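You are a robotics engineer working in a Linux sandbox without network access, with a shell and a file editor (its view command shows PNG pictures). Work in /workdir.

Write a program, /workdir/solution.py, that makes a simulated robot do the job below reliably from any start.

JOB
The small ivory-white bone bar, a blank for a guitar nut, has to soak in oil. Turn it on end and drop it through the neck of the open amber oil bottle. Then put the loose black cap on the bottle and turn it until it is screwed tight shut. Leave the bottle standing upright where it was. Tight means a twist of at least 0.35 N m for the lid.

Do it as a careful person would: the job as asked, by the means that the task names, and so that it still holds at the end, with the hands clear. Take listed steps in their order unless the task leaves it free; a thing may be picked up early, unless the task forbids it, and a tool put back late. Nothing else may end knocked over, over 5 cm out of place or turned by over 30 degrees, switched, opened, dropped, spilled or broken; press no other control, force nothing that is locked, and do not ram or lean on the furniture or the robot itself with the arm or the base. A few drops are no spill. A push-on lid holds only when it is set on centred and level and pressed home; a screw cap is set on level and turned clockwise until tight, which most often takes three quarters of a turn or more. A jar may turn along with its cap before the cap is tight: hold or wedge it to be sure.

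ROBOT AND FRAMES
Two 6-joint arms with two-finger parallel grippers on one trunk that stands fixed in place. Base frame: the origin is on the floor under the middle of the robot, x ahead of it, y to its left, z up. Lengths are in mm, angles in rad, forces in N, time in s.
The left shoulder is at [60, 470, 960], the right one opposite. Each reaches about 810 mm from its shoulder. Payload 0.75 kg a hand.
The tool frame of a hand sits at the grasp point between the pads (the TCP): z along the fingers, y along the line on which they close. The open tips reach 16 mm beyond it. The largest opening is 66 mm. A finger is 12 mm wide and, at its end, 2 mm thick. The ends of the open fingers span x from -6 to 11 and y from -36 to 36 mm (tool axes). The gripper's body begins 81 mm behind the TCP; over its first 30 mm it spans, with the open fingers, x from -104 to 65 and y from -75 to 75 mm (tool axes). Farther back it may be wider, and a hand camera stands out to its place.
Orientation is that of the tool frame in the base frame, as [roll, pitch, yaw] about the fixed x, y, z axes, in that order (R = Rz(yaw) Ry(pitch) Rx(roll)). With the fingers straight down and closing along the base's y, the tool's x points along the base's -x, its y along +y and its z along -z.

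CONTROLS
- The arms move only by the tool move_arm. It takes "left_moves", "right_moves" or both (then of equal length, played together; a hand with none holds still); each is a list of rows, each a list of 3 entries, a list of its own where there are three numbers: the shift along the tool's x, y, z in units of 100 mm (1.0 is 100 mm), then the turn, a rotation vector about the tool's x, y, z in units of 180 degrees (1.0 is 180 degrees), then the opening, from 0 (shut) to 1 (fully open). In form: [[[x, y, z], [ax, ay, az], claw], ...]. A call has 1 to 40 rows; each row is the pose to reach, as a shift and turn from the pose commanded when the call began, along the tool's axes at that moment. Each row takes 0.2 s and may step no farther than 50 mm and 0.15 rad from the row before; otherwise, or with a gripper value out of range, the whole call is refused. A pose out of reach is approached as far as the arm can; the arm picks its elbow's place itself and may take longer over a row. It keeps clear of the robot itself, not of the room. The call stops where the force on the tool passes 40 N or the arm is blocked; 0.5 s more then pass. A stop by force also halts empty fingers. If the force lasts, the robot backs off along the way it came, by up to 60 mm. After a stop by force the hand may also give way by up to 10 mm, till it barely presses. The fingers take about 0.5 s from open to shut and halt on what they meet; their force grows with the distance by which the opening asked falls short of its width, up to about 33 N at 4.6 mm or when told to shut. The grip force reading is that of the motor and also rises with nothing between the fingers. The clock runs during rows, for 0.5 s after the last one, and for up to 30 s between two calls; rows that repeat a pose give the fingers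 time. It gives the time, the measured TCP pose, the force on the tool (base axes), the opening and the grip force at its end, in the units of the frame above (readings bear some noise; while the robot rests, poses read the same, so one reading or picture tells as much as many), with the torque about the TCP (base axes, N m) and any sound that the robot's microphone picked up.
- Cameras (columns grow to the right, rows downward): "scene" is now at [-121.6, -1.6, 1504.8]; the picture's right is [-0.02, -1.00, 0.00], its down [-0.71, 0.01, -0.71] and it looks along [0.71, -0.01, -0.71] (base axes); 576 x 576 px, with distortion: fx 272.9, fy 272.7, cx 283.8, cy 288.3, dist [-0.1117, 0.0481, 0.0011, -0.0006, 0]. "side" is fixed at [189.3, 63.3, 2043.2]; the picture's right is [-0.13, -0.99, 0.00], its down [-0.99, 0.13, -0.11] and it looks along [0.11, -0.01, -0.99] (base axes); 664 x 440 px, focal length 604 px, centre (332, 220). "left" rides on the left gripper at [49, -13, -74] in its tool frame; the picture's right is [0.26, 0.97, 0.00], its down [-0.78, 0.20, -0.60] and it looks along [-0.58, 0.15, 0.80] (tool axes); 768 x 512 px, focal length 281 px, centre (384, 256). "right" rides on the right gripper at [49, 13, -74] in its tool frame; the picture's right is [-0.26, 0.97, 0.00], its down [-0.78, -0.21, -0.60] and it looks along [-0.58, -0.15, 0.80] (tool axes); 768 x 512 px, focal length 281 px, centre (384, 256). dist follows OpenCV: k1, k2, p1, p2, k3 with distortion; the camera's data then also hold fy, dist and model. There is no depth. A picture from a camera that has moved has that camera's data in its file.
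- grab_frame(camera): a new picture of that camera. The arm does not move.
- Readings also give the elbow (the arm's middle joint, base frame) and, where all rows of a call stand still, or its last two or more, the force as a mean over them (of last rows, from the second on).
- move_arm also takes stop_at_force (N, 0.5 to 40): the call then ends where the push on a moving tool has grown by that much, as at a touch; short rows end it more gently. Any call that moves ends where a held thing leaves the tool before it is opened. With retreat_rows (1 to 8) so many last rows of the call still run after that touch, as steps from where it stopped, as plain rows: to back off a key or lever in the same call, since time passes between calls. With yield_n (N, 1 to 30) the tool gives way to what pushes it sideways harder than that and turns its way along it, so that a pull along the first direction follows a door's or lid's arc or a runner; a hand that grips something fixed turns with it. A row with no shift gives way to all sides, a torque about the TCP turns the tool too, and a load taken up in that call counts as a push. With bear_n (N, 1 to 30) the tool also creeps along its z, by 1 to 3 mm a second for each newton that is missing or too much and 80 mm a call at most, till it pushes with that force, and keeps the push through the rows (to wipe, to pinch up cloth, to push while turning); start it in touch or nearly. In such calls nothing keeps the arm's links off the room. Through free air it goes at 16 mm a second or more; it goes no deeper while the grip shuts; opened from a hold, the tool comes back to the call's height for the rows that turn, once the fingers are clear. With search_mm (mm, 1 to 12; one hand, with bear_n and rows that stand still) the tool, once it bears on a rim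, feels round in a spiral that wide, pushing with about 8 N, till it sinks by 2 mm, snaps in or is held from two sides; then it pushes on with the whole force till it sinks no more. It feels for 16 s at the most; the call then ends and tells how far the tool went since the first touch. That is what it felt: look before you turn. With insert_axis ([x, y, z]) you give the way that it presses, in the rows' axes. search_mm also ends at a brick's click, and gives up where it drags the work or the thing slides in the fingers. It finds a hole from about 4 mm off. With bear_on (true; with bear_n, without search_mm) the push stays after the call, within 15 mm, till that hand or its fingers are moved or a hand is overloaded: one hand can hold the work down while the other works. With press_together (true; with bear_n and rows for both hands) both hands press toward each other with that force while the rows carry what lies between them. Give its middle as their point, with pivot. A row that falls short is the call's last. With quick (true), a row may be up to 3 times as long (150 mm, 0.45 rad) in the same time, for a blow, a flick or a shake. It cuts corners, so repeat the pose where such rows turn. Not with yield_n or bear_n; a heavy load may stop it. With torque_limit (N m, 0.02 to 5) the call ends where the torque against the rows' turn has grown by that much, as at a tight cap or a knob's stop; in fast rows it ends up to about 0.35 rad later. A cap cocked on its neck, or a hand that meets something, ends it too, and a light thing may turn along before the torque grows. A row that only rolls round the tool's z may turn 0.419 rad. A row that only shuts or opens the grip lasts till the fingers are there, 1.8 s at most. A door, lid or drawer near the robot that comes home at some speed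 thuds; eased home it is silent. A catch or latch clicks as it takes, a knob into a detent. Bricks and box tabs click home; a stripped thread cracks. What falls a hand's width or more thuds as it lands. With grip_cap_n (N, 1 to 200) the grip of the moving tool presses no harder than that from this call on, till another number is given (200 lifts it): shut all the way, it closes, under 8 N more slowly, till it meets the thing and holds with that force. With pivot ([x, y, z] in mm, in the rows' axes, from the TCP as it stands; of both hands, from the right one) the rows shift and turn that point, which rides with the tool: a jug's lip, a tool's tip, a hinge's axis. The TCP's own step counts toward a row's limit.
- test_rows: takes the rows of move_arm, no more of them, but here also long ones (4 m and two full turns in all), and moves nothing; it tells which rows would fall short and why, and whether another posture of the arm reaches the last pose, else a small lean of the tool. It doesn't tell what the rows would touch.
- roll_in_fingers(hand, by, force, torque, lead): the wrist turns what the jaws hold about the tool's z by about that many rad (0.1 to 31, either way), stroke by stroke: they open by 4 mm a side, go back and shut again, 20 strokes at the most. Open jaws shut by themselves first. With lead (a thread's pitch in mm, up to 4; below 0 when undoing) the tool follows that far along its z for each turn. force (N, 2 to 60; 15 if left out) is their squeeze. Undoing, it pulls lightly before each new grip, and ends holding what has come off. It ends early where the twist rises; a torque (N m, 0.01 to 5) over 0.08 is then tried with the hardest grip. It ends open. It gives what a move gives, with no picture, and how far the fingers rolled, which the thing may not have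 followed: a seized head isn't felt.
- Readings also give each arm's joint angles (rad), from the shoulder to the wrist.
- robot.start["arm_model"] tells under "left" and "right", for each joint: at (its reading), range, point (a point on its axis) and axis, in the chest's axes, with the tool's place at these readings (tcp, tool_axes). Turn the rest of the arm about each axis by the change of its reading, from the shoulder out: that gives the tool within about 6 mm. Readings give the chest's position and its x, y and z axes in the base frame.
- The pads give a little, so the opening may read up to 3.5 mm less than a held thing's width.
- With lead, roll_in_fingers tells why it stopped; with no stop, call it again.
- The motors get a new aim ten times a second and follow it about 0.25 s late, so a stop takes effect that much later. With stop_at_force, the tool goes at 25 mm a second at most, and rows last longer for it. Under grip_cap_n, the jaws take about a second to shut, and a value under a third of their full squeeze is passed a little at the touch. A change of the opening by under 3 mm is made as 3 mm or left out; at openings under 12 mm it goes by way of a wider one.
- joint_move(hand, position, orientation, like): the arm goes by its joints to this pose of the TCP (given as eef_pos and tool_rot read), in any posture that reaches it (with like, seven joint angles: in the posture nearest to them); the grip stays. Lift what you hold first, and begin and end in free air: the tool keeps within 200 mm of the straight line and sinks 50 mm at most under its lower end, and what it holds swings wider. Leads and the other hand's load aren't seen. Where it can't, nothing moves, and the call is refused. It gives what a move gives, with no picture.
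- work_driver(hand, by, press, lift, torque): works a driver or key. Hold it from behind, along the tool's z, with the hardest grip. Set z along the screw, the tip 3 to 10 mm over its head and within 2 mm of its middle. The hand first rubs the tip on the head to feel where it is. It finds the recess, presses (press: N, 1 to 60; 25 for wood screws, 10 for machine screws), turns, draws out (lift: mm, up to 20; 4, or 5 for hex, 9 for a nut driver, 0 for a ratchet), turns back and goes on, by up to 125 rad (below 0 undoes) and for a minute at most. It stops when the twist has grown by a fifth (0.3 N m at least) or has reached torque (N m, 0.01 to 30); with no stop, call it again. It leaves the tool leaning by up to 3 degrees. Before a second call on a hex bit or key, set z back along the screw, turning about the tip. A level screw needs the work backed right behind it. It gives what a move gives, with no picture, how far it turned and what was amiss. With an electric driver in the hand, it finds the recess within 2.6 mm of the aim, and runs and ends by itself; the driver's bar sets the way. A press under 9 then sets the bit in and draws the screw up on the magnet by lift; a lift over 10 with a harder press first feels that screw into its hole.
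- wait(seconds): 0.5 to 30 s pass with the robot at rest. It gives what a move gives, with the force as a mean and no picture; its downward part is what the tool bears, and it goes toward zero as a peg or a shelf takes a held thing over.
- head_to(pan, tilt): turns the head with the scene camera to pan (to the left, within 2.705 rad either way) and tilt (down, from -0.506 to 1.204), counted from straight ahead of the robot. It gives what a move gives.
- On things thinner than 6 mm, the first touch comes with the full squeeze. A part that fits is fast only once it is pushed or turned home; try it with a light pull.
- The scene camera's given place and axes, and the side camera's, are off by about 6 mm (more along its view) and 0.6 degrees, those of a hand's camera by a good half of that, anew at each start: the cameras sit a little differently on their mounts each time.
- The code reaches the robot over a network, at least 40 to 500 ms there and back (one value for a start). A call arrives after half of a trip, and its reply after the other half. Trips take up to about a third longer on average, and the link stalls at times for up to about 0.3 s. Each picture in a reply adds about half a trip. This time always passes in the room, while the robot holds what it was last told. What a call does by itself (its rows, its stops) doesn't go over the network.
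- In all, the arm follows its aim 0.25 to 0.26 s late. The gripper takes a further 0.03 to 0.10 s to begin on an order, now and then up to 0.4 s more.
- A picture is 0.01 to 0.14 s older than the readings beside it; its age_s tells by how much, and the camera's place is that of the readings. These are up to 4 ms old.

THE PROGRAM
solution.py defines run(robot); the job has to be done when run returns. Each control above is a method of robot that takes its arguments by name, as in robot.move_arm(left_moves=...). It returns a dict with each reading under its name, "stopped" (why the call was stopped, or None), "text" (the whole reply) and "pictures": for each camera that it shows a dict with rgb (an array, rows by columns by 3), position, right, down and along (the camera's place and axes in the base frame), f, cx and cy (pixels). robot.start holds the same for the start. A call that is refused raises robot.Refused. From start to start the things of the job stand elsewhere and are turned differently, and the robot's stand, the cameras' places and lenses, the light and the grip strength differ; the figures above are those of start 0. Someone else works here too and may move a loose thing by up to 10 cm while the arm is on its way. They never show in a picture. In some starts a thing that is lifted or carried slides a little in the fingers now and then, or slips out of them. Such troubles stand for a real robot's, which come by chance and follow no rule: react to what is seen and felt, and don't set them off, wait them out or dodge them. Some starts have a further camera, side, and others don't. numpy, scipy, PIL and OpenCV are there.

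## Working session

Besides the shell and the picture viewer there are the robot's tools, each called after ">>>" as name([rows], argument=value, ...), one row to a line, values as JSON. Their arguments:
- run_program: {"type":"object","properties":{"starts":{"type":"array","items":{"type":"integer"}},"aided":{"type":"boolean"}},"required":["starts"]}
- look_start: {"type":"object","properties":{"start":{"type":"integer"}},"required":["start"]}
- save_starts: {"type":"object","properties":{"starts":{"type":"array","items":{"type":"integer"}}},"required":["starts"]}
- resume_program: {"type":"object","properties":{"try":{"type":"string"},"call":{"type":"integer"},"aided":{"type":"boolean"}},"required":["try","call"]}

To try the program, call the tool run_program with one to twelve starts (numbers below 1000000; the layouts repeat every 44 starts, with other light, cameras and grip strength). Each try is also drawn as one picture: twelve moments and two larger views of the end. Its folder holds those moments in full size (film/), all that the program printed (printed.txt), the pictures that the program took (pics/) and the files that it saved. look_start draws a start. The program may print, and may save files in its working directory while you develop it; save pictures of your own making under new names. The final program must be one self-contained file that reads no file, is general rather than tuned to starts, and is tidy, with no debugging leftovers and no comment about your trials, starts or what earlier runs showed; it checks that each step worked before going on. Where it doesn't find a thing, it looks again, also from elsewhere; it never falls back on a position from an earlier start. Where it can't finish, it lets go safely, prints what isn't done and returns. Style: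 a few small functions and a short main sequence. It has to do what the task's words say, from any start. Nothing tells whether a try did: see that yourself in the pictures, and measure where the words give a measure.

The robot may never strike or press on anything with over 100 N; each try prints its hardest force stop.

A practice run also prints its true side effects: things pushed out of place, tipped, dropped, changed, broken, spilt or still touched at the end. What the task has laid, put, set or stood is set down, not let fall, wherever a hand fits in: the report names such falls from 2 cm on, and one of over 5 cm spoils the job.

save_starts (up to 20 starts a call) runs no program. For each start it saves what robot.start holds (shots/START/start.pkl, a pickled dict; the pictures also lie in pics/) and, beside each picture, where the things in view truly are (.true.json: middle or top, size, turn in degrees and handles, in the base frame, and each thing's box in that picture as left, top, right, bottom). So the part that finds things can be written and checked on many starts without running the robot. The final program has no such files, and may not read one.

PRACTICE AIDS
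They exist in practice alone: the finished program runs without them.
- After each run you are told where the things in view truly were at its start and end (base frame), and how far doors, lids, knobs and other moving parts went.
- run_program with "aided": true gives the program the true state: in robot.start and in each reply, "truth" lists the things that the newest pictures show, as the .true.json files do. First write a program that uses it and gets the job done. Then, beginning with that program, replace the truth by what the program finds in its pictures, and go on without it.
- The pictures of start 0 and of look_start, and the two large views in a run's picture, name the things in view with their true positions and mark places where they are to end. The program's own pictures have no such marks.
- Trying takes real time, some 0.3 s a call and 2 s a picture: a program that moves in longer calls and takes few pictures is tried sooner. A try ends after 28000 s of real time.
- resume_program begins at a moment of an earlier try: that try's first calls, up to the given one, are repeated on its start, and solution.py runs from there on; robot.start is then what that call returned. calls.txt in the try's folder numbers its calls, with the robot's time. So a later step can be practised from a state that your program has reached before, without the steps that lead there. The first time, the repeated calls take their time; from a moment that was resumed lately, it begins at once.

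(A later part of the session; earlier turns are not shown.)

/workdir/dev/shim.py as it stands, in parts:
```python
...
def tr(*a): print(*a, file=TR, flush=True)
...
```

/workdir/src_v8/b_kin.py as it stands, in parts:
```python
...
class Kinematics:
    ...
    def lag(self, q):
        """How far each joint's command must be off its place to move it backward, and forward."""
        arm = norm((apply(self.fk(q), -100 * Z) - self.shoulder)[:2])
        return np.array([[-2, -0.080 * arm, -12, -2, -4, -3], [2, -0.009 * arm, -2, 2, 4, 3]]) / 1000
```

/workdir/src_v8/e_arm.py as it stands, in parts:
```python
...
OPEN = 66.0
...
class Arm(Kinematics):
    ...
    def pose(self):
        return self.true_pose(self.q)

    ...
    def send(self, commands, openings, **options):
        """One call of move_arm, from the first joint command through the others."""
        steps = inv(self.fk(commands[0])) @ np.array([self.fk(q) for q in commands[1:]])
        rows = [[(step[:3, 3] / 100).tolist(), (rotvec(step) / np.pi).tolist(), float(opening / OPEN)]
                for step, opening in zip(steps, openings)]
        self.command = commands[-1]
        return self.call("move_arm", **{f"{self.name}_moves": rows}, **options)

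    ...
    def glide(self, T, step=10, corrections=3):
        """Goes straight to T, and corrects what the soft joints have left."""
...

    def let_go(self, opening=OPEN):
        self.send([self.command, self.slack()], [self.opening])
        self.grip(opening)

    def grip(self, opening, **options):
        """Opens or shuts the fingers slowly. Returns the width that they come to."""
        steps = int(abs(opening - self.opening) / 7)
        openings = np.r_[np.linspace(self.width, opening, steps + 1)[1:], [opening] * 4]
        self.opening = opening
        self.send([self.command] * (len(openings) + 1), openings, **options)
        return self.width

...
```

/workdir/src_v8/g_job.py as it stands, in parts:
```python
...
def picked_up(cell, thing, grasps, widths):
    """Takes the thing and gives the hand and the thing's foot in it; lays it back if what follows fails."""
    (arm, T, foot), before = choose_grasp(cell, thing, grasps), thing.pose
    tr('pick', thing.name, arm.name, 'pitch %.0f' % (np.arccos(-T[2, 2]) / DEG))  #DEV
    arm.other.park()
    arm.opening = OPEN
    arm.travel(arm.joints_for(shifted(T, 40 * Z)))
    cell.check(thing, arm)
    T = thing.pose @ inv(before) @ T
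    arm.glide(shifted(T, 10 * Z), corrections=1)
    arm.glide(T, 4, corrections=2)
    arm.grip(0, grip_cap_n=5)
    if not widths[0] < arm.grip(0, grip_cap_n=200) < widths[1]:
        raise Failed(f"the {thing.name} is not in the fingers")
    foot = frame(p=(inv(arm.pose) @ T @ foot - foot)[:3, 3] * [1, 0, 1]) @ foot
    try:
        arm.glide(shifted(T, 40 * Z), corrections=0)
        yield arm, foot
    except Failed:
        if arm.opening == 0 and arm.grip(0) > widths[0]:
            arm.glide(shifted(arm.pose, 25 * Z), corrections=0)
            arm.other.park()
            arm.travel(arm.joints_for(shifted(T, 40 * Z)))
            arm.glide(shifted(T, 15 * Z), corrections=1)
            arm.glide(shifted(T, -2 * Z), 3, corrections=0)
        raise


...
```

```bash
cd /workdir && cat dev/shim.py | head -70; grep -n -A14 "pick bar" runs/034_start10/trace.txt | cut -c1-220 | head -40
```

```text
# ---- dev shim
import copy, pickle, os, time, traceback
np.set_printoptions(precision=1, suppress=True, linewidth=220)
START = int(os.getcwd().split('start')[-1]); TR = open('trace.txt', 'w'); VIEWS = []; FITS = []
def tr(*a): print(*a, file=TR, flush=True)
class Rec:
    def __init__(s, robot): s.r = robot; s.start = robot.start; s.Refused = robot.Refused; s.n = 0; s.last = robot.start
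    def __getattr__(s, n):
        def f(**k):
            o = getattr(s.r, n)(**k); s.n += 1
            if 'left_eef_pos' in o: s.last = o
            if n == 'grab_frame' and o.get('truth'):
                t = o['truth']; t = t['things'] if isinstance(t, dict) else t
                tr('   truth #%d' % s.n, *['%s %s y%s t%s' % (x['name'].split()[-1], x['centre'], x.get('yaw'), x.get('tilt')) for x in t if x['name'] in ('lid', 'bone nut blank', 'fretboard oil bottle')])
            if n not in ('move_arm', 'wait', 'grab_frame', 'joint_move') or o.get('stopped') or 'sound' in o['text'].lower() or any(x in k for x in ('bear_n', 'torque_limit')):
                tr('  #%d' % s.n, n, {a: b for a, b in k.items() if 'moves' not in a and a not in ('like', 'position', 'orientation')}, '|', ' '.join(l for l in o['text'].split('\n') if not l.startswith(('left_', 'right_', 'chest', 'head', 'time_s')))[:500])
            return o
        return f
def _wrap(cls, name, fmt):
    old = getattr(cls, name)
    def new(s, *a, **k):
        n0 = s.robot.n
        try: return old(s, *a, **k)
        finally: tr('#%d(%d) %.0fs' % (s.robot.n, s.robot.n - n0, s.robot.last['time_s']), s.name[0], name, fmt(s, *a, **k))
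    setattr(cls, name, new)
def _F(s): return 'F%s' % np.array(s.robot.last[s.name + '_wrist_force']).round()
_wrap(Arm, 'glide', lambda s, T, *a, **k: '%s err %s %.1fdeg wd%.0f %s' % (T[:3, 3], s.pose[:3, 3] - T[:3, 3], norm(rotvec(inv(T) @ s.pose)) / DEG, s.stretch(T), _F(s)))
_wrap(Arm, 'grip', lambda s, o, **k: '%s -> %s %sN' % (o, s.width, s.robot.last[s.name + '_gripper_force']))
_wrap(Arm, 'travel', lambda s, q: '%s q%s err %s' % (s.pose[:3, 3].round(), q, s.pose[:3, 3] - s.true_pose(q)[:3, 3]))
_send = Arm.send; SENDS = []
def _sd(s, commands, openings, **k):
    q = s.q
    try: return _send(s, commands, openings, **k)
    finally: SENDS.append((s.robot.n, s.name, q, np.array(commands), s.q, s.width))
Arm.send = _sd
_look = Arm.look
def _l(s):
    v = _look(s); v.n = s.robot.n; v.tool = s.pose; w = copy.copy(v); w.pale = None; VIEWS.append(w); return v
Arm.look = _l
_settle = settle
def settle(views, parts, pose, freedoms):
    P, sc = _settle(views, parts, pose, freedoms)
    if freedoms is not IN_FINGERS and freedoms is not NUDGES:
        tr('   settle', [v.n for v in views] if len(views) < 3 else 'all', 'parts', len(parts), len(parts[0][0]), P[:3, 3], 'moved', P[:3, 3] - pose[:3, 3], '%.1fdeg' % (norm(rotvec(inv(pose) @ P)) / DEG), 'score %.2f' % sc)
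    if len(views) < 12:
        FITS.append(([v.n for v in views], parts, pose, P, freedoms, sc))
    return P, sc
_survey = Cell.survey
def _s(s):
    f = '/workdir/cache/%d.pkl' % START
    if CACHE and os.path.exists(f):
        xs, clear, s.bench, poses = pickle.load(open(f, 'rb'))
        for a, x, c in zip(s.arms, xs, clear): a.set_errors(x); a.clear = c
        next(s.swings)
        for t, p in zip(s.things, poses): t.pose = p
    else:
        _survey(s); tr('cal med %.2f' % calibrate.med)
        pickle.dump((calibrate.x.reshape(2, -1), [a.clear for a in s.arms], s.bench, [t.pose for t in s.things]), open(f, 'wb'))
    for t in s.things: tr(t.name, None if t.pose is None else t.pose[:3, 3])
    s.n_survey = len(VIEWS); global CELL; CELL = s
Cell.survey = _s
_run = run
def run(robot):
    t0 = time.time()
    try: _run(Rec(robot))
    finally:
        tr('real %.0f' % (time.time() - t0))
        for v in VIEWS: v.update()
19:pick bar left pitch 42
20-#28(3) 64s r travel [ 299. -473. 1162.] q[ 0.  -0.3  1.6  0.   1.9  0. ] err [ 2.7 -1.4  1.3]
21-#31(2) 71s l travel [575. 169. 956.] q[ 0.4  0.5  1.4  0.5  0.7 -0.8] err [ 0.8  1.6 -1. ]
22-   truth #33 blank [587.0, 156.0, 904.0] y127.0 t0 bottle [319.0, 139.0, 964.0] y-176.0 t0 lid [460.0, -120.0, 908.0] y-90.0 t0
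23-   settle [33] parts 1 4 [584.9 153.5 900. ] moved [-1.   1.6  0. ] 0.0deg score 0.93
24-#35(2) 76s l glide [573.2 169.1 926.9] err [-0.3  0.8 -2.3] 0.2deg wd488 F[12. -5. -6.]
25-#38(3) 79s l glide [573.2 169.1 916.9] err [-0.2  0.8 -1.3] 0.6deg wd486 F[-16.   7.   1.]
26-#39(1) 85s l grip 0 -> 4.4 7.4N
27-#40(1) 86s l grip 0 -> 3.7 32.7N
28-#41(1) 88s l glide [573.2 169.1 956.9] err [ 0.2  0.6 -4.9] 0.9deg wd496 F[ 2. -2. -8.]
29-#44(3) 95s l travel [ 421.  135. 1100.] q[ 0.8 -0.   1.7 -0.   0.7 -1.6] err [ 2.5 -1.8 -0.2]
30-#45(1) 99s l grip 50 -> 49.6 0.0N
31-   truth #47 blank [483.0, 23.0, 904.0] y116.0 t0 bottle [319.0, 139.0, 964.0] y-176.0 t0 lid [460.0, -120.0, 908.0] y-90.0 t0
32-#48(1) 104s l grip 0 -> 0.0 23.4N
33-DROPPED
--
77:pick bar left pitch 34
78-#113(2) 231s l travel [472.  31. 958.] q[ 0.8  0.5  1.3  0.   0.8 -0. ] err [-1.6 -2.4  0.4]
79-   truth #115 blank [483.0, 23.0, 904.0] y116.0 t0 bottle [319.0, 139.0, 964.0] y-176.0 t0 lid [460.0, -120.0, 908.0] y-90.0 t0
80-   settle [115] parts 1 4 [481.1  20.2 900. ] moved [-1.   0.9  0. ] 0.3deg score 0.97
81-#117(2) 235s l glide [472.5  34.6 927.6] err [ 0.1  1.1 -4. ] 0.3deg wd506 F[ 15. -15.  -1.]
82-#120(3) 238s l glide [472.5  34.6 917.6] err [ 1.1  1.4 -1. ] 0.4deg wd503 F[-10.  14.   3.]
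83-#121(1) 245s l grip 0 -> 4.4 7.1N
84-#122(1) 246s l grip 0 -> 3.7 32.9N
85-#123(1) 248s l glide [472.5  34.6 957.6] err [-3.2  1.3 -7.7] 1.1deg wd515 F[ 1. -2. -8.]
86-#127(4) 260s l travel [ 306.  141. 1090.] q[ 1.2 -0.3  2.1 -0.9  0.7 -2. ] err [-0.4 -1.8 -0.5]
87-#130(3) 268s r travel [ 271.   24. 1098.] q[1.2 0.  1.7 0.  0.3 2.7] err [ 0.7 -0.6  0. ]
88-#131(1) 269s l glide [ 306.9  142.4 1083.9] err [-1.1 -1.3  0.6] 0.7deg wd355 F[  5. -10.   5.]
89-   truth #133 blank [318.0, 135.0, 1068.0] y-29.0 t87 bottle [319.0, 139.0, 964.0] y-176.0 t0 lid [460.0, -120.0, 908.0] y-90.0 t0
90-   settle [133] parts 2 64 [317.3 135.6 900. ] moved [-0.4 -0.6  0. ] 0.0deg score 0.87
91-in hand [-0.1 -1.2] -1d 0.75
```

```bash
cd /workdir && python3 - <<'E'
import glob
for d in sorted(glob.glob('runs/03[356]_start*')):
    L=[l.split() for l in open(d+'/calls.txt')]
    t=[float(l[1]) for l in L]
    big=[(int(L[i][0]),round(t[i]-t[i-1],1)) for i in range(1,len(L)) if t[i]-t[i-1]>9]
    print(d[5:],len(L),t[-1],big)
E
echo; grep -h -B2 "grip 0 -> [0-9]\.[0-9] [0-9]\.[0-9]N" runs/03[024]_*/trace.txt | grep glide | awk 'NR%2==0' | sed 's/.*err/err/' | head -50
```

```text
033_start26 358 737.1 [(77, 34.7), (160, 11.7), (192, 38.3)]
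033_start27 452 794.9 [(81, 34.7), (323, 9.4)]
033_start30 281 532.5 [(82, 34.6)]
033_start31 289 609.3 [(83, 34.8)]
033_start32 287 627.0 [(89, 34.9)]
033_start33 299 560.7 [(79, 34.6)]
033_start34 342 658.5 [(81, 34.7), (163, 11.9)]
033_start35 286 566.6 [(82, 34.6)]
033_start36 318 617.6 [(85, 34.8)]
033_start37 282 552.6 [(87, 34.6), (121, 13.6)]
035_start192884 282 523.7 [(85, 34.7)]
035_start319622 291 604.6 [(83, 34.9)]
035_start418409 289 544.7 [(84, 34.5)]
035_start572796 277 562.7 [(78, 34.8)]
035_start605178 341 771.6 [(83, 35.0), (165, 11.5), (174, 9.5)]
035_start68047 290 593.2 [(81, 34.7)]
035_start72370 402 824.5 [(83, 34.7), (162, 11.8)]
035_start803480 78 105.5 []
035_start832945 286 552.3 [(85, 34.6)]
035_start841432 333 650.5 [(81, 34.7), (163, 10.2), (172, 23.4)]
035_start845111 87 126.6 []
035_start90077 376 791.2 [(81, 34.9)]
036_start149453 284 527.4 [(81, 34.6)]
036_start170706 275 572.0 [(85, 34.8), (117, 10.8)]
036_start208829 310 556.6 [(80, 34.7)]
036_start261465 289 599.4 [(82, 34.6), (120, 46.5)]
036_start445639 281 548.4 [(80, 34.6)]
036_start780461 291 575.5 [(87, 34.6)]
036_start803524 314 650.4 [(87, 34.6), (125, 34.5)]
036_start808660 381 745.1 [(83, 34.5), (119, 41.7), (180, 38.5)]
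036_start824026 280 632.9 [(78, 34.9)]
036_start824446 300 616.0 [(78, 34.7)]
036_start839389 322 694.5 [(81, 34.9), (158, 11.9)]
036_start845155 457 799.2 [(86, 34.6), (329, 12.5)]

err [0.5 0.3 0.1] 0.3deg wd487 F[ 2. -1.  7.]
err [-0.1  0.   0.4] 0.4deg wd506 F[-3. -9.  4.]
err [-0.2  0.9  0.1] 0.3deg wd500 F[-7.  6.  4.]
err [-0.8  1.1 -1.5] 0.4deg wd502 F[ 0. -1. -6.]
err [-1.1  0.7 -1.3] 0.5deg wd451 F[-1.  2. -8.]
err [0.  0.1 1.8] 0.4deg wd550 F[-17. -12.   3.]
err [-0.2 -0.2  0.5] 0.3deg wd517 F[2. 4. 9.]
err [ 0.2 -0.1 -0.4] 0.2deg wd402 F[1. 0. 6.]
err [-0.3  0.8  0.6] 0.3deg wd511 F[-4. -4.  3.]
err [ 0.3  0.  -0.5] 0.2deg wd489 F[ 2. -1.  6.]
err [ 0.5 -0.2  0.5] 0.4deg wd517 F[ 2. -1.  6.]
err [ 0.3  0.6 -0.8] 0.2deg wd503 F[-1.  1.  4.]
err [ 0.5  0.  -1.4] 0.3deg wd505 F[-1.  1.  3.]
err [0.3 0.1 0.5] 0.5deg wd537 F[5. 2. 6.]
err [-0.6 -0.4 -1.4] 0.3deg wd526 F[-3.  2.  4.]
err [ 0.6  0.3 -0.5] 0.2deg wd444 F[ 1. -1.  7.]
err [ 1.5 -0.3  0. ] 0.7deg wd441 F[3. 0. 6.]
err [ 0.3  0.2 -2.2] 0.2deg wd471 F[ 6. -2.  6.]
err [ 0.4 -0.1 -0.9] 0.3deg wd503 F[ 1. -1.  6.]
err [-0.7  2.  -3.6] 0.7deg wd563 F[ 7. -7. -5.]
err [-0.3  0.8 -2.3] 0.2deg wd488 F[12. -5. -6.]
err [ 0.1  1.1 -4. ] 0.3deg wd506 F[ 15. -15.  -1.]
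err [ 0.5  1.  -1.2] 0.4deg wd549 F[ 4. -1.  6.]
err [ 0.9  0.5 -1. ] 0.2deg wd491 F[-1.  3.  3.]
err [-2.6  0.2 -7.3] 0.6deg wd568 F[ 30. -14.  -0.]
err [ 0.3  0.  -0.9] 0.4deg wd389 F[12.  7. -0.]
err [-1.3  1.6 -8.1] 0.8deg wd570 F[ 24. -24.  -0.]
err [ 0.5 -0.3 -0.1] 0.3deg wd533 F[-3.  2.  4.]
err [-0.1  0.2 -1.8] 0.2deg wd520 F[-1. -2.  4.]
```

```bash
cd /workdir && cmp solution.py final_v8.py && cat > solution.py <<'E'
import numpy as np
def show(tag, r):
    print(tag, r['time_s'], 'pos', r['right_eef_pos'], 'rot', r['right_tool_rot'], 'F', r['right_wrist_force'], 'T', r['right_wrist_torque'], 'w', r['right_gripper_width'], 'gf', r['right_gripper_force'], r.get('stopped'))
def run(robot):
    from scipy.spatial.transform import Rotation
    show('start', robot.start)
    r = robot.wait(seconds=1); show('wait', r)
    r = robot.grab_frame(camera='right'); 
    t = r.get('truth'); t = t['things'] if isinstance(t, dict) else t
    print([x for x in t if 'nut' in x['name']])
    robot.grab_frame(camera='scene')
    for o in (50, 30, 15, 0):
        r = robot.move_arm(right_moves=[[[0, 0, 0], [0, 0, 0], o / 66]] * 2, grip_cap_n=5); show('grip %d' % o, r)
    robot.grab_frame(camera='right')
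    R = Rotation.from_euler('xyz', r['right_tool_rot']).as_matrix()
    up = (R.T @ [0, 0, 0.02]).tolist()
    for k in range(10):
        r = robot.move_arm(right_moves=[[up, [0, 0, 0], 0]] * 3); show('up %d' % (2 * k + 2), r)
    robot.grab_frame(camera='right')
E
```

```text
(no output)
```

>>> resume_program(try="036_start808660", call=118, aided=true)

```text
start 808660: the program ran to its end; ended at 247 s after 19 calls; force stops 0; side effects: bone nut is still touched; picture: runs/037_start808660/film.png
truly, at the start (base frame, mm): bone nut blank middle [413.0, -260.0, 904.0], turned 3.0 degrees; fretboard oil bottle middle [342.0, -188.0, 964.0], turned -99.0 degrees; outer handscrew handle middle [423.0, -495.0, 926.0], turned to -0.0 degrees (shut 0.0, open 360.0); lid middle [540.0, -80.0, 908.0], turned 90.0 degrees; blue masking tape roll middle [449.0, -572.0, 971.0], turned 90.0 degrees
truly, at the end (base frame, mm): bone nut blank middle [412.0, -265.0, 905.0], turned 2.0 degrees; fretboard oil bottle middle [319.0, -148.0, 964.0], turned -95.0 degrees; outer handscrew handle middle [423.0, -495.0, 926.0], turned to -0.0 degrees (shut 0.0, open 360.0); lid middle [540.0, -80.0, 908.0], turned 90.0 degrees; fret spacing card middle [601.0, -498.0, 902.0], turned 28.0 degrees; handscrew jaw middle [431.0, -576.0, 925.0], turned to -0.0 degrees (shut -12.0, open 38.0); blue masking tape roll middle [449.0, -572.0, 971.0], turned 90.0 degrees; wooden handscrew clamp middle [467.0, -614.0, 925.0], turned 27.0 degrees; blue pencil middle [554.0, -607.0, 906.0], turned 18.0 degrees; inner handscrew handle middle [505.0, -657.0, 927.0], turned to -0.0 degrees (shut 0.0, open 360.0)
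truly, parts that move: outer handscrew handle turns from 0 (shut) to 360 (open) degrees: -0 at the start, -0 to -0 on the way, -0 at the end; handscrew jaw turns from -12 (shut) to 38 (open) degrees: -0 at the start, -0 to -0 on the way, -0 at the end; inner handscrew handle turns from 0 (shut) to 360 (open) degrees: -0 at the start, -0 to -0 on the way, -0 at the end
start 208.5 pos [391.4, -251.4, 919.9] rot [3.142, 0.623, -3.026] F [-2.9, 7.1, 19.6] T [-0.71, 0.22, -0.4] w 65.9 gf 0.1 None
wait 210.5 pos [391.3, -251.6, 919.9] rot [-3.14, 0.625, -3.025] F [-2.4, 6.3, 19.2] T [-0.93, 0.27, -0.56] w 65.6 gf 0.0 None
[{'name': 'bone nut blank', 'centre': [413.0, -260.0, 904.0], 'size': [44.0, 5.0, 9.0], 'yaw': 3.0, 'tilt': 0, 'foot_top_z': [900.0, 909.0]}]
grip 50 216.5 pos [391.8, -254.2, 919.8] rot [-3.134, 0.623, -3.026] F [-6.8, -1.1, 18.6] T [-0.43, 0.19, -0.28] w 59.8 gf 5.9 None
grip 30 222.3 pos [391.8, -254.5, 919.8] rot [-3.134, 0.623, -3.026] F [-7.6, -2.0, 19.2] T [-0.49, 0.18, -0.34] w 59.2 gf 4.4 None
grip 15 228.1 pos [391.8, -254.6, 919.8] rot [-3.134, 0.623, -3.026] F [-8.1, -1.0, 17.5] T [-0.53, 0.15, -0.33] w 59.0 gf 4.0 None
grip 0 233.8 pos [391.8, -254.6, 919.8] rot [-3.134, 0.623, -3.026] F [-7.3, -2.0, 17.5] T [-0.53, 0.16, -0.3] w 58.9 gf 3.2 None
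up 2 235.1 pos [391.7, -254.6, 919.9] rot [-3.134, 0.623, -3.026] F [-3.8, 0.8, 13.2] T [-0.33, -0.07, -0.09] w 58.8 gf 3.4 None
up 4 236.3 pos [391.8, -255.1, 919.9] rot [-3.134, 0.62, -3.025] F [-5.6, -3.7, 8.7] T [0.16, -0.2, 0.21] w 56.3 gf 5.7 None
up 6 237.4 pos [391.8, -255.2, 920.0] rot [-3.133, 0.616, -3.023] F [-4.4, -4.1, 6.4] T [0.27, -0.2, 0.3] w 56.0 gf 4.5 None
up 8 239.1 pos [391.6, -255.6, 920.1] rot [-3.133, 0.613, -3.024] F [0.2, 1.4, 5.5] T [0.1, -0.17, 0.2] w 52.6 gf 3.7 None
up 10 240.8 pos [391.4, -256.2, 920.2] rot [-3.133, 0.604, -3.029] F [0.2, -2.1, 3.8] T [0.24, -0.02, 0.15] w 45.7 gf 1.5 None
up 12 242.0 pos [390.1, -256.2, 920.3] rot [-3.135, 0.599, -3.033] F [-3.9, -2.6, 1.7] T [0.27, -0.17, 0.13] w 31.0 gf 2.3 None
up 14 243.2 pos [389.5, -257.1, 920.4] rot [-3.126, 0.593, -3.034] F [-0.1, -0.8, 3.6] T [0.05, 0.05, -0.03] w 14.6 gf 0.1 None
up 16 244.9 pos [389.1, -257.5, 920.4] rot [-3.119, 0.588, -3.025] F [-2.4, -3.7, -0.5] T [0.34, -0.23, 0.28] w 4.6 gf 7.0 None
up 18 246.1 pos [388.3, -258.2, 920.3] rot [-3.115, 0.583, -3.03] F [-1.3, -3.0, -1.9] T [0.28, -0.23, 0.29] w 4.6 gf 6.9 None
up 20 247.3 pos [387.9, -258.3, 920.4] rot [-3.112, 0.579, -3.027] F [-2.5, -3.0, -3.1] T [0.3, -0.27, 0.27] w 4.6 gf 6.8 None
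```

```bash
cd /workdir && diff -r src src_v8 && python3 - <<'E'
p='src/e_arm.py'; s=open(p).read()
s=s.replace('''    def let_go(self, opening=OPEN):
''','''    def relax(self):
        """Commands the middle of the joints' play: the hand stays where it is and bears on nothing."""
        self.send([self.command, self.q + self.lag(self.q).mean(0)], [self.opening] * 1)

    def let_go(self, opening=OPEN):
'''.replace(' * 1',''))
open(p,'w').write(s)
p='src/g_job.py'; s=open(p).read()
s=s.replace('''    arm.glide(T, 4, corrections=2)
    arm.grip(0, grip_cap_n=5)
''','''    arm.glide(T, 4, corrections=2)
    arm.relax()
    tr('RELAXED', arm.pose[:3, 3] - T[:3, 3], arm.robot.last[arm.name + '_wrist_force'])  #DEV
    arm.grip(0, grip_cap_n=5)
''')
open(p,'w').write(s)
E
diff -r src src_v8; grep -n -A12 "def lag" src/b_kin.py; ./mk.sh nocache; cat sum.sh
```

```text
diff -r src/e_arm.py src_v8/e_arm.py
107,110d106
<     def relax(self):
<         """Commands the middle of the joints' play: the hand stays where it is and bears on nothing."""
<         self.send([self.command, self.q + self.lag(self.q).mean(0)], [self.opening])
< 
diff -r src/g_job.py src_v8/g_job.py
229,230d228
<     arm.relax()
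<     tr('RELAXED', arm.pose[:3, 3] - T[:3, 3], arm.robot.last[arm.name + '_wrist_force'])  #DEV
65:    def lag(self, q):
66-        """How far each joint's command must be off its place to move it backward, and forward."""
67-        arm = norm((apply(self.fk(q), -100 * Z) - self.shoulder)[:2])
68-        return np.array([[-2, -0.080 * arm, -12, -2, -4, -3], [2, -0.009 * arm, -2, 2, 4, 3]]) / 1000
#!/bin/bash
for s in "$@"; do echo -n "== $s: "; /workdir/tl.sh $s . | grep -E "^(cal med|FAILED|PECK|BAR AT|TWISTS|GONE|carried|pick|in hand|stroke|real)|leaves|sound|Sound" | sed 's/^stroke \(....\).*/s\1/; s/^PECK /P/; s/^in hand /H/; s/^\(.\{130\}\).*/\1/' | tr '\n' '|'; echo; done
```

>>> run_program(starts=[808660,261465,803524,845155], aided=true)

```text
start 808660: the program ran to its end; ended at 683 s after 397 calls; force stops 0; side effects: none; picture: runs/038_start808660/film.png
truly, at the start (base frame, mm): bone nut blank middle [413.0, -260.0, 904.0], turned 3.0 degrees; fretboard oil bottle middle [342.0, -188.0, 964.0], turned -99.0 degrees; outer handscrew handle middle [423.0, -495.0, 926.0], turned to -0.0 degrees (shut 0.0, open 360.0); lid middle [540.0, -80.0, 908.0], turned 90.0 degrees; blue masking tape roll middle [449.0, -572.0, 971.0], turned 90.0 degrees
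truly, at the end (base frame, mm): bone nut blank middle [341.0, -187.0, 918.0], turned -60.0 degrees; fretboard oil bottle middle [341.0, -187.0, 964.0], turned -96.0 degrees; blue masking tape roll middle [449.0, -572.0, 971.0], turned 90.0 degrees; outer handscrew handle middle [423.0, -495.0, 926.0], turned to -0.0 degrees (shut 0.0, open 360.0); handscrew jaw middle [431.0, -576.0, 925.0], turned to -0.0 degrees (shut -12.0, open 38.0); lid middle [341.0, -187.0, 1024.0], turned 81.0 degrees; wooden handscrew clamp middle [467.0, -614.0, 925.0], turned 27.0 degrees; inner handscrew handle middle [505.0, -657.0, 927.0], turned to -0.0 degrees (shut 0.0, open 360.0); steel hook rule middle [375.0, -745.0, 907.0], turned -20.0 degrees; blue pencil middle [554.0, -607.0, 906.0], turned 18.0 degrees; fret spacing card middle [601.0, -498.0, 902.0], turned 28.0 degrees; spiral notepad middle [509.0, -715.0, 905.0], turned 24.0 degrees
truly, parts that move: outer handscrew handle turns from 0 (shut) to 360 (open) degrees: -0 at the start, -0 to -0 on the way, -0 at the end; handscrew jaw turns from -12 (shut) to 38 (open) degrees: -0 at the start, -0 to -0 on the way, -0 at the end; inner handscrew handle turns from 0 (shut) to 360 (open) degrees: -0 at the start, -0 to -0 on the way, -0 at the end
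Could not drop the bar into the bottle: the bar is no longer where it was.
Done.

start 261465: the program ran to its end; ended at 562 s after 298 calls; force stops 0; side effects: none; picture: runs/038_start261465/film.png
truly, at the start (base frame, mm): bone nut blank middle [528.0, -48.0, 904.0], turned 41.0 degrees; fretboard oil bottle middle [628.0, 132.0, 964.0], turned -45.0 degrees; mahogany offcut middle [310.0, 488.0, 933.0], turned -135.0 degrees; blue pencil middle [446.0, 407.0, 906.0], turned -162.0 degrees; inner handscrew handle middle [495.0, 457.0, 927.0], turned to -0.0 degrees (shut 0.0, open 360.0); spiral notepad middle [491.0, 515.0, 905.0], turned -156.0 degrees; fret spacing card middle [399.0, 298.0, 902.0], turned -152.0 degrees; loose ebony fretboard middle [481.0, 602.0, 912.0], turned -177.0 degrees; blue masking tape roll middle [551.0, 372.0, 971.0], turned -90.0 degrees; wooden handscrew clamp middle [533.0, 414.0, 925.0], turned -153.0 degrees; green bench mat middle [466.0, 617.0, 901.0], turned -90.0 degrees; small glue bottle middle [492.0, 644.0, 911.0], turned -178.0 degrees; handscrew jaw middle [569.0, 376.0, 925.0], turned to -0.0 degrees (shut -12.0, open 38.0); guitar neck middle [344.0, 786.0, 976.0], turned 18.0 degrees; outer handscrew handle middle [577.0, 295.0, 926.0], turned to -0.0 degrees (shut 0.0, open 360.0); black eraser middle [583.0, 654.0, 914.0], turned -84.0 degrees
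truly, at the end (base frame, mm): bone nut blank middle [627.0, 123.0, 926.0], turned 7.0 degrees; fretboard oil bottle middle [630.0, 127.0, 964.0], turned -49.0 degrees; mahogany offcut middle [310.0, 488.0, 933.0], turned -135.0 degrees; blue pencil middle [446.0, 407.0, 906.0], turned -162.0 degrees; inner handscrew handle middle [495.0, 457.0, 927.0], turned to -0.0 degrees (shut 0.0, open 360.0); spiral notepad middle [491.0, 515.0, 905.0], turned -156.0 degrees; fret spacing card middle [399.0, 298.0, 902.0], turned -152.0 degrees; loose ebony fretboard middle [481.0, 602.0, 912.0], turned -177.0 degrees; blue masking tape roll middle [551.0, 372.0, 971.0], turned -90.0 degrees; wooden handscrew clamp middle [533.0, 414.0, 925.0], turned -153.0 degrees; green bench mat middle [466.0, 617.0, 901.0], turned -90.0 degrees; small glue bottle middle [492.0, 644.0, 911.0], turned -178.0 degrees; handscrew jaw middle [569.0, 376.0, 925.0], turned to -0.0 degrees (shut -12.0, open 38.0); guitar neck middle [344.0, 786.0, 976.0], turned 18.0 degrees; outer handscrew handle middle [577.0, 295.0, 926.0], turned to -0.0 degrees (shut 0.0, open 360.0); black eraser middle [583.0, 654.0, 914.0], turned -84.0 degrees
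truly, parts that move: inner handscrew handle turns from 0 (shut) to 360 (open) degrees: -0 at the start, -0 to -0 on the way, -0 at the end; handscrew jaw turns from -12 (shut) to 38 (open) degrees: -0 at the start, -0 to -0 on the way, -0 at the end; outer handscrew handle turns from 0 (shut) to 360 (open) degrees: -0 at the start, -0 to -0 on the way, -0 at the end; blue bar clamp pad slides from 0 (shut) to 25 (open) mm: -0 at the start, -0 to -0 on the way, -0 at the end; blue bar clamp jaw slides from 0 (shut) to 420 (open) mm: 0 at the start, 0 to 0 on the way, 0 at the end; blue bar clamp handle turns from 0 (shut) to 360 (open) degrees: -0 at the start, -0 to -0 on the way, -0 at the end
Done.

start 803524: the program ran to its end; ended at 634 s after 329 calls; force stops 0; side effects: none; picture: runs/038_start803524/film.png
truly, at the start (base frame, mm): bone nut blank middle [397.0, -167.0, 904.0], turned 85.0 degrees; fretboard oil bottle middle [345.0, -57.0, 964.0], turned 22.0 degrees; lid middle [540.0, -80.0, 908.0], turned 90.0 degrees; outer handscrew handle middle [423.0, -495.0, 926.0], turned to -0.0 degrees (shut 0.0, open 360.0)
truly, at the end (base frame, mm): bone nut blank middle [344.0, -56.0, 926.0], turned -145.0 degrees; fretboard oil bottle middle [348.0, -61.0, 964.0], turned 11.0 degrees; blue masking tape roll middle [449.0, -572.0, 971.0], turned 90.0 degrees; outer handscrew handle middle [423.0, -495.0, 926.0], turned to -0.0 degrees (shut 0.0, open 360.0); handscrew jaw middle [431.0, -576.0, 925.0], turned to -0.0 degrees (shut -12.0, open 38.0); wooden handscrew clamp middle [467.0, -614.0, 925.0], turned 27.0 degrees; inner handscrew handle middle [505.0, -657.0, 927.0], turned to -0.0 degrees (shut 0.0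, open 360.0); steel hook rule middle [375.0, -745.0, 907.0], turned -20.0 degrees; blue pencil middle [554.0, -607.0, 906.0], turned 18.0 degrees; fret spacing card middle [601.0, -498.0, 902.0], turned 28.0 degrees; spiral notepad middle [509.0, -715.0, 905.0], turned 24.0 degrees; lid middle [348.0, -61.0, 1024.0], turned 176.0 degrees
truly, parts that move: outer handscrew handle turns from 0 (shut) to 360 (open) degrees: -0 at the start, -0 to -0 on the way, -0 at the end; handscrew jaw turns from -12 (shut) to 38 (open) degrees: -0 at the start, -0 to -0 on the way, -0 at the end; inner handscrew handle turns from 0 (shut) to 360 (open) degrees: -0 at the start, -0 to -0 on the way, -0 at the end
Done.

start 845155: the program ran to its end; ended at 557 s after 296 calls; force stops 0; side effects: none; picture: runs/038_start845155/film.png
truly, at the start (base frame, mm): bone nut blank middle [419.0, 168.0, 904.0], turned -73.0 degrees; fretboard oil bottle middle [456.0, 73.0, 964.0], turned -23.0 degrees; fret spacing card middle [399.0, 298.0, 902.0], turned -152.0 degrees; blue masking tape roll middle [551.0, 372.0, 971.0], turned -90.0 degrees; mahogany offcut middle [310.0, 488.0, 933.0], turned -135.0 degrees; blue pencil middle [446.0, 407.0, 906.0], turned -162.0 degrees; outer handscrew handle middle [577.0, 295.0, 926.0], turned to -0.0 degrees (shut 0.0, open 360.0); wooden handscrew clamp middle [533.0, 414.0, 925.0], turned -153.0 degrees; inner handscrew handle middle [495.0, 457.0, 927.0], turned to -0.0 degrees (shut 0.0, open 360.0); handscrew jaw middle [569.0, 376.0, 925.0], turned to -0.0 degrees (shut -12.0, open 38.0)
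truly, at the end (base frame, mm): bone nut blank middle [458.0, 77.0, 917.0], turned 84.0 degrees; fretboard oil bottle middle [458.0, 77.0, 964.0], turned -20.0 degrees; mahogany offcut middle [310.0, 488.0, 933.0], turned -135.0 degrees; blue pencil middle [446.0, 407.0, 906.0], turned -162.0 degrees; inner handscrew handle middle [495.0, 457.0, 927.0], turned to -0.0 degrees (shut 0.0, open 360.0); spiral notepad middle [491.0, 515.0, 905.0], turned -156.0 degrees; fret spacing card middle [399.0, 298.0, 902.0], turned -152.0 degrees; loose ebony fretboard middle [481.0, 602.0, 912.0], turned -177.0 degrees; blue masking tape roll middle [551.0, 372.0, 971.0], turned -90.0 degrees; wooden handscrew clamp middle [533.0, 414.0, 925.0], turned -153.0 degrees; green bench mat middle [466.0, 617.0, 901.0], turned -90.0 degrees; small glue bottle middle [492.0, 644.0, 911.0], turned -178.0 degrees; handscrew jaw middle [569.0, 376.0, 925.0], turned to -0.0 degrees (shut -12.0, open 38.0); guitar neck middle [344.0, 786.0, 976.0], turned 18.0 degrees; outer handscrew handle middle [577.0, 295.0, 926.0], turned to -0.0 degrees (shut 0.0, open 360.0); black eraser middle [583.0, 654.0, 914.0], turned -84.0 degrees
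truly, parts that move: outer handscrew handle turns from 0 (shut) to 360 (open) degrees: -0 at the start, -0 to -0 on the way, -0 at the end; inner handscrew handle turns from 0 (shut) to 360 (open) degrees: -0 at the start, -0 to -0 on the way, -0 at the end; handscrew jaw turns from -12 (shut) to 38 (open) degrees: -0 at the start, -0 to -0 on the way, -0 at the end; blue bar clamp pad slides from 0 (shut) to 25 (open) mm: -0 at the start, -0 to -0 on the way, -0 at the end; blue bar clamp jaw slides from 0 (shut) to 420 (open) mm: 0 at the start, 0 to 0 on the way, 0 at the end; blue bar clamp handle turns from 0 (shut) to 360 (open) degrees: -0 at the start, -0 to -0 on the way, -0 at the end; grey bar clamp handle turns from 0 (shut) to 360 (open) degrees: 0 at the start, 0 to 0 on the way, 0 at the end; grey bar clamp jaw slides from 0 (shut) to 420 (open) mm: 0 at the start, 0 to 0 on the way, 0 at the end
Done.
```

```bash
cd /workdir; for s in 808660 261465 803524 845155; do echo "=== $s"; grep -B2 -A4 RELAXED runs/038_start$s/trace.txt | grep -v "^--" | cut -c1-130; grep -E "^(FAILED|PECK|BAR AT|TWISTS|in hand)" runs/038_start$s/trace.txt | cut -c1-90 | tr '\n' '|'; echo; done; grep -B9 -A1 FAILED runs/038_start808660/trace.txt | cut -c1-190
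```

```text
=== 808660
#174(2) 302s r glide [ 442.  -236.1  927.8] err [ 0.3 -0.1 -0.5] 0.2deg wd449 F[12.  9.  2.]
#177(3) 305s r glide [ 442.  -236.1  917.8] err [-0.2 -1.6  0.1] 0.3deg wd445 F[-13. -12.   2.]
RELAXED [-0.6 -1.3 -0. ] [4.3, 2.2, 4.8]
#179(1) 312s r grip 0 -> 4.6 7.2N
#180(1) 313s r grip 0 -> 3.8 32.7N
#181(1) 314s r glide [ 442.  -236.1  957.8] err [-2.1 -1.4 -7.9] 1.5deg wd461 F[ 0. -1. -9.]
#185(4) 326s r travel [ 304. -157. 1089.] q[ 1.4 -0.2  2.2 -1.6  1.  -1.2] err [-1.3 -0.9 -0.7]
#217(2) 380s r glide [535.1 -89.5 929.1] err [-1.  -1.2 -9.9] 0.7deg wd495 F[18. 15. -1.]
#220(3) 383s r glide [535.1 -89.5 919.1] err [-0.6 -0.6 -0.6] 0.4deg wd493 F[-17. -15.   6.]
RELAXED [-0.5 -0.7 -0.5] [3.4, 3.0, 5.5]
#222(1) 389s r grip 0 -> 26.8 6.6N
#223(1) 390s r grip 0 -> 26.4 31.6N
#224(1) 392s r glide [535.1 -89.5 959.1] err [ -2.5  -0.8 -16.6] 2.2deg wd504 F[-2. -1. -9.]
#227(3) 397s r travel [ 316. -154. 1070.] q[ 1.1 -0.2  1.9 -0.5  0.8  0.7] err [ 2.1  1.  -2.1]
FAILED the bar is no longer where it was|in hand [-1.7  1. ] 1d 0.82|PECK [  0.   2. -11.]|in hand [-0.9  0.2] 1d 0.70|BAR AT [ -1.4   3.7 -17.5]|in hand [ 0.3 -0.1] 1d 0.78|PECK [2. 2. 1.]|PECK [2. 2. 1.]|PECK [1. 4. 1.]|in hand [ 0.3 -0.4] -1d 0.79|PECK [3. 3. 0.]|PECK [3. 2. 0.]|PECK [1. 4. 0.]|in hand [-0.4  0.1] 1d 0.79|PECK [3. 3. 1.]|PECK [2. 3. 0.]|PECK [3. 2. 1.]|in hand [ 0.3 -0.1] 0d 0.77|PECK [ 1. -0. -9.]|TWISTS [0, 0.48, 0.6] [0.33, 0.14, -0.27]|
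=== 261465
#121(1) 216s r glide [516.6 -59.7 927.6] err [-0.1 -0.4  0.8] 0.4deg wd519 F[4. 3. 6.]
#124(3) 219s r glide [516.6 -59.7 917.6] err [ 0.4 -0.3  1.3] 0.2deg wd517 F[-13. -12.   2.]
RELAXED [-0.2 -0.9  1.2] [-3.6, -4.1, -2.0]
#126(1) 226s r grip 0 -> 4.2 12.2N
#127(1) 227s r grip 0 -> 4.2 11.8N
#128(1) 228s r glide [516.6 -59.7 957.6] err [-0.2 -0.5 -8.9] 1.6deg wd528 F[ -0.  -3. -10.]
#132(4) 239s r travel [ 293. -153. 1095.] q[ 1.3 -0.2  2.  -1.   1.  -1.7] err [0.3 2.8 0.4]
#164(2) 296s r glide [ 462.3 -120.3  930. ] err [-2.  -1.8 -4. ] 0.8deg wd505 F[-12. -11.  -2.]
#167(3) 299s r glide [ 462.3 -120.3  920. ] err [-0.9 -0.7 -0.5] 0.3deg wd501 F[-6. -5. -6.]
RELAXED [-0.4 -0.3  0. ] [2.6, 3.1, 1.8]
#169(1) 304s r grip 0 -> 26.9 4.8N
#170(1) 306s r grip 0 -> 26.2 31.2N
#171(1) 308s r glide [ 462.3 -120.3  960. ] err [-0.3 -1.5 -8.6] 0.9deg wd515 F[-1. -0. -9.]
#174(3) 313s r travel [ 304. -154. 1072.] q[ 1.  -0.   1.6 -0.2  1.4  0.7] err [-0.8 -0.4 -0.4]
in hand [ 0.2 -1.2] 1d 0.87|PECK [ -0.   1. -11.]|in hand [ 0.4 -1.3] 0d 0.65|BAR AT [ -1.4  -0.2 -21. ]|in hand [ 0.3 -0.4] -0d 0.79|PECK [ 1.  2. -6.]|TWISTS [0, 0.39, 0.58] [0.34, 0.01, -0.23]|
=== 803524
#125(2) 226s r glide [ 394.  -186.5  927.6] err [ 0.2 -0.3 -0.3] 0.3deg wd389 F[-0.  1.  4.]
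#128(3) 229s r glide [ 394.  -186.5  917.6] err [ 0.7 -0.3  0.7] 0.3deg wd386 F[-1. -3.  6.]
RELAXED [ 0.1 -0.4  0.9] [-3.7, -0.7, -3.3]
#130(1) 236s r grip 0 -> 4.6 7.1N
#131(1) 238s r grip 0 -> 3.8 32.7N
#132(1) 239s r glide [ 394.  -186.5  957.6] err [-1.6 -0.8 -4.9] 1.0deg wd400 F[ -0.  -1. -10.]
#136(4) 250s r travel [ 306.  -84. 1094.] q[ 1.3 -0.1  1.9 -1.   0.7 -2. ] err [-0.1  0.5  0.5]
#194(2) 358s r glide [536.5 -85.  929.1] err [ 0.3 -0.6 -2.8] 0.3deg wd499 F[16. 13. -1.]
#197(3) 360s r glide [536.5 -85.  919.1] err [-0.3 -0.4 -0.8] 0.2deg wd497 F[-7. -7.  3.]
RELAXED [-0.3 -0.5 -0.7] [5.9, 3.7, 1.9]
#199(1) 366s r grip 0 -> 27.0 4.0N
#200(1) 368s r grip 0 -> 26.4 31.8N
#201(1) 369s r glide [536.5 -85.  959.1] err [-0.8 -2.2 -7.1] 0.5deg wd508 F[-1. -0. -9.]
#204(3) 375s r travel [ 308. -157. 1072.] q[ 1.1 -0.2  1.9 -0.5  0.8  0.7] err [-1.6 -1.   0.9]
in hand [ 1.2 -1. ] -1d 0.81|PECK [ -1.   0. -10.]|in hand [-0.1 -0.1] 1d 0.66|BAR AT [ -0.8   0.9 -15.1]|in hand [ 0.9 -0.1] 1d 0.81|PECK [  2.  -1. -10.]|TWISTS [0, 0.51, 0.29, 0.37, 0.5, 0.44, 0.62] [0.13, -0.04, -0.38]|
=== 845155
#124(2) 222s l glide [410.1 187.5 927.6] err [-0.3  0.4 -0.9] 0.2deg wd386 F[ 0. -1.  5.]
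#125(1) 223s l glide [410.1 187.5 917.6] err [ 0.5 -0.6  0.3] 0.2deg wd383 F[ 2. -2.  7.]
RELAXED [ 0.2 -0.5  0. ] [4.6, -1.5, 1.3]
#127(1) 230s l grip 0 -> 4.5 7.2N
#128(1) 231s l grip 0 -> 3.8 32.3N
#129(1) 233s l glide [410.1 187.5 957.6] err [-1.   0.5 -7. ] 0.9deg wd398 F[ -1.  -1. -10.]
#133(4) 245s l travel [ 289.  143. 1091.] q[ 1.4 -0.2  2.  -1.   1.  -1.7] err [ 0.7  1.6 -0.3]
#163(2) 294s l glide [ 456.6 -113.1  928.2] err [-2.4 -0.6 -9.6] 0.6deg wd566 F[ 16. -29.  -3.]
#166(3) 297s l glide [ 456.6 -113.1  918.2] err [ 1.4  0.9 -0.7] 0.3deg wd564 F[ 1. -0.  4.]
RELAXED [ 1.2  1.2 -2.1] [11.8, -18.5, 2.0]
#168(1) 302s l grip 0 -> 27.2 6.8N
#169(1) 304s l grip 0 -> 26.5 29.7N
#170(1) 306s l glide [ 456.6 -113.1  958.2] err [ 0.7  1.2 -4.4] 0.5deg wd572 F[-2.  2. -9.]
#173(3) 313s l travel [ 297.  143. 1072.] q[ 1.2 -0.2  2.  -0.7  0.7  1. ] err [0.9 2.  2.9]
in hand [-1.5 -1.1] 1d 0.81|PECK [ -1.  -2. -10.]|in hand [0.4 0.4] -0d 0.67|BAR AT [ -0.4  -4.7 -15.6]|in hand [-1.2  0.1] 1d 0.63|PECK [  1.  -0. -10.]|TWISTS [0, 0.37, 0.45, 0.46, 0.56] [-0.22, -0.09, -0.55]|
#106(1) 184s l grip 66.0 -> 64.1 0.0N
#107(1) 186s l glide [306.2 -96.3 981.6] err [-1.1 -1.9 11.2] 1.1deg wd435 F[  8. -18.  -6.]
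pick bar right pitch 18
#111(4) 196s l travel [ 305.  468. 1157.] q[ 0.  -0.3  1.6  0.   1.9  0. ] err [-0.6  3.   0.4]
#116(4) 211s r travel [ 424. -264.  960.] q[ 0.5  0.4  1.3  0.1  1.6 -2.8] err [-1.   0.2  1.8]
   truth #118 blank [458.0, -230.0, 904.0] y4.0 t0 bottle [320.0, -149.0, 964.0] y-99.0 t0 lid [540.0, -80.0, 908.0] y90.0 t0
   settle [118] parts 1 4 [ 411.7 -261.6  900. ] moved [2.  3.6 0. ] 15.6deg score 0.10
   truth #120 blank [458.0, -230.0, 904.0] y4.0 t0 bottle [320.0, -149.0, 964.0] y-99.0 t0 lid [540.0, -80.0, 908.0] y90.0 t0
   settle [120] parts 1 4 [ 411.4 -261.7  900. ] moved [1.7 3.5 0. ] 15.2deg score 0.10
FAILED the bar is no longer where it was
#122(1) 216s r grip 66.0 -> 66.0 0.0N
```

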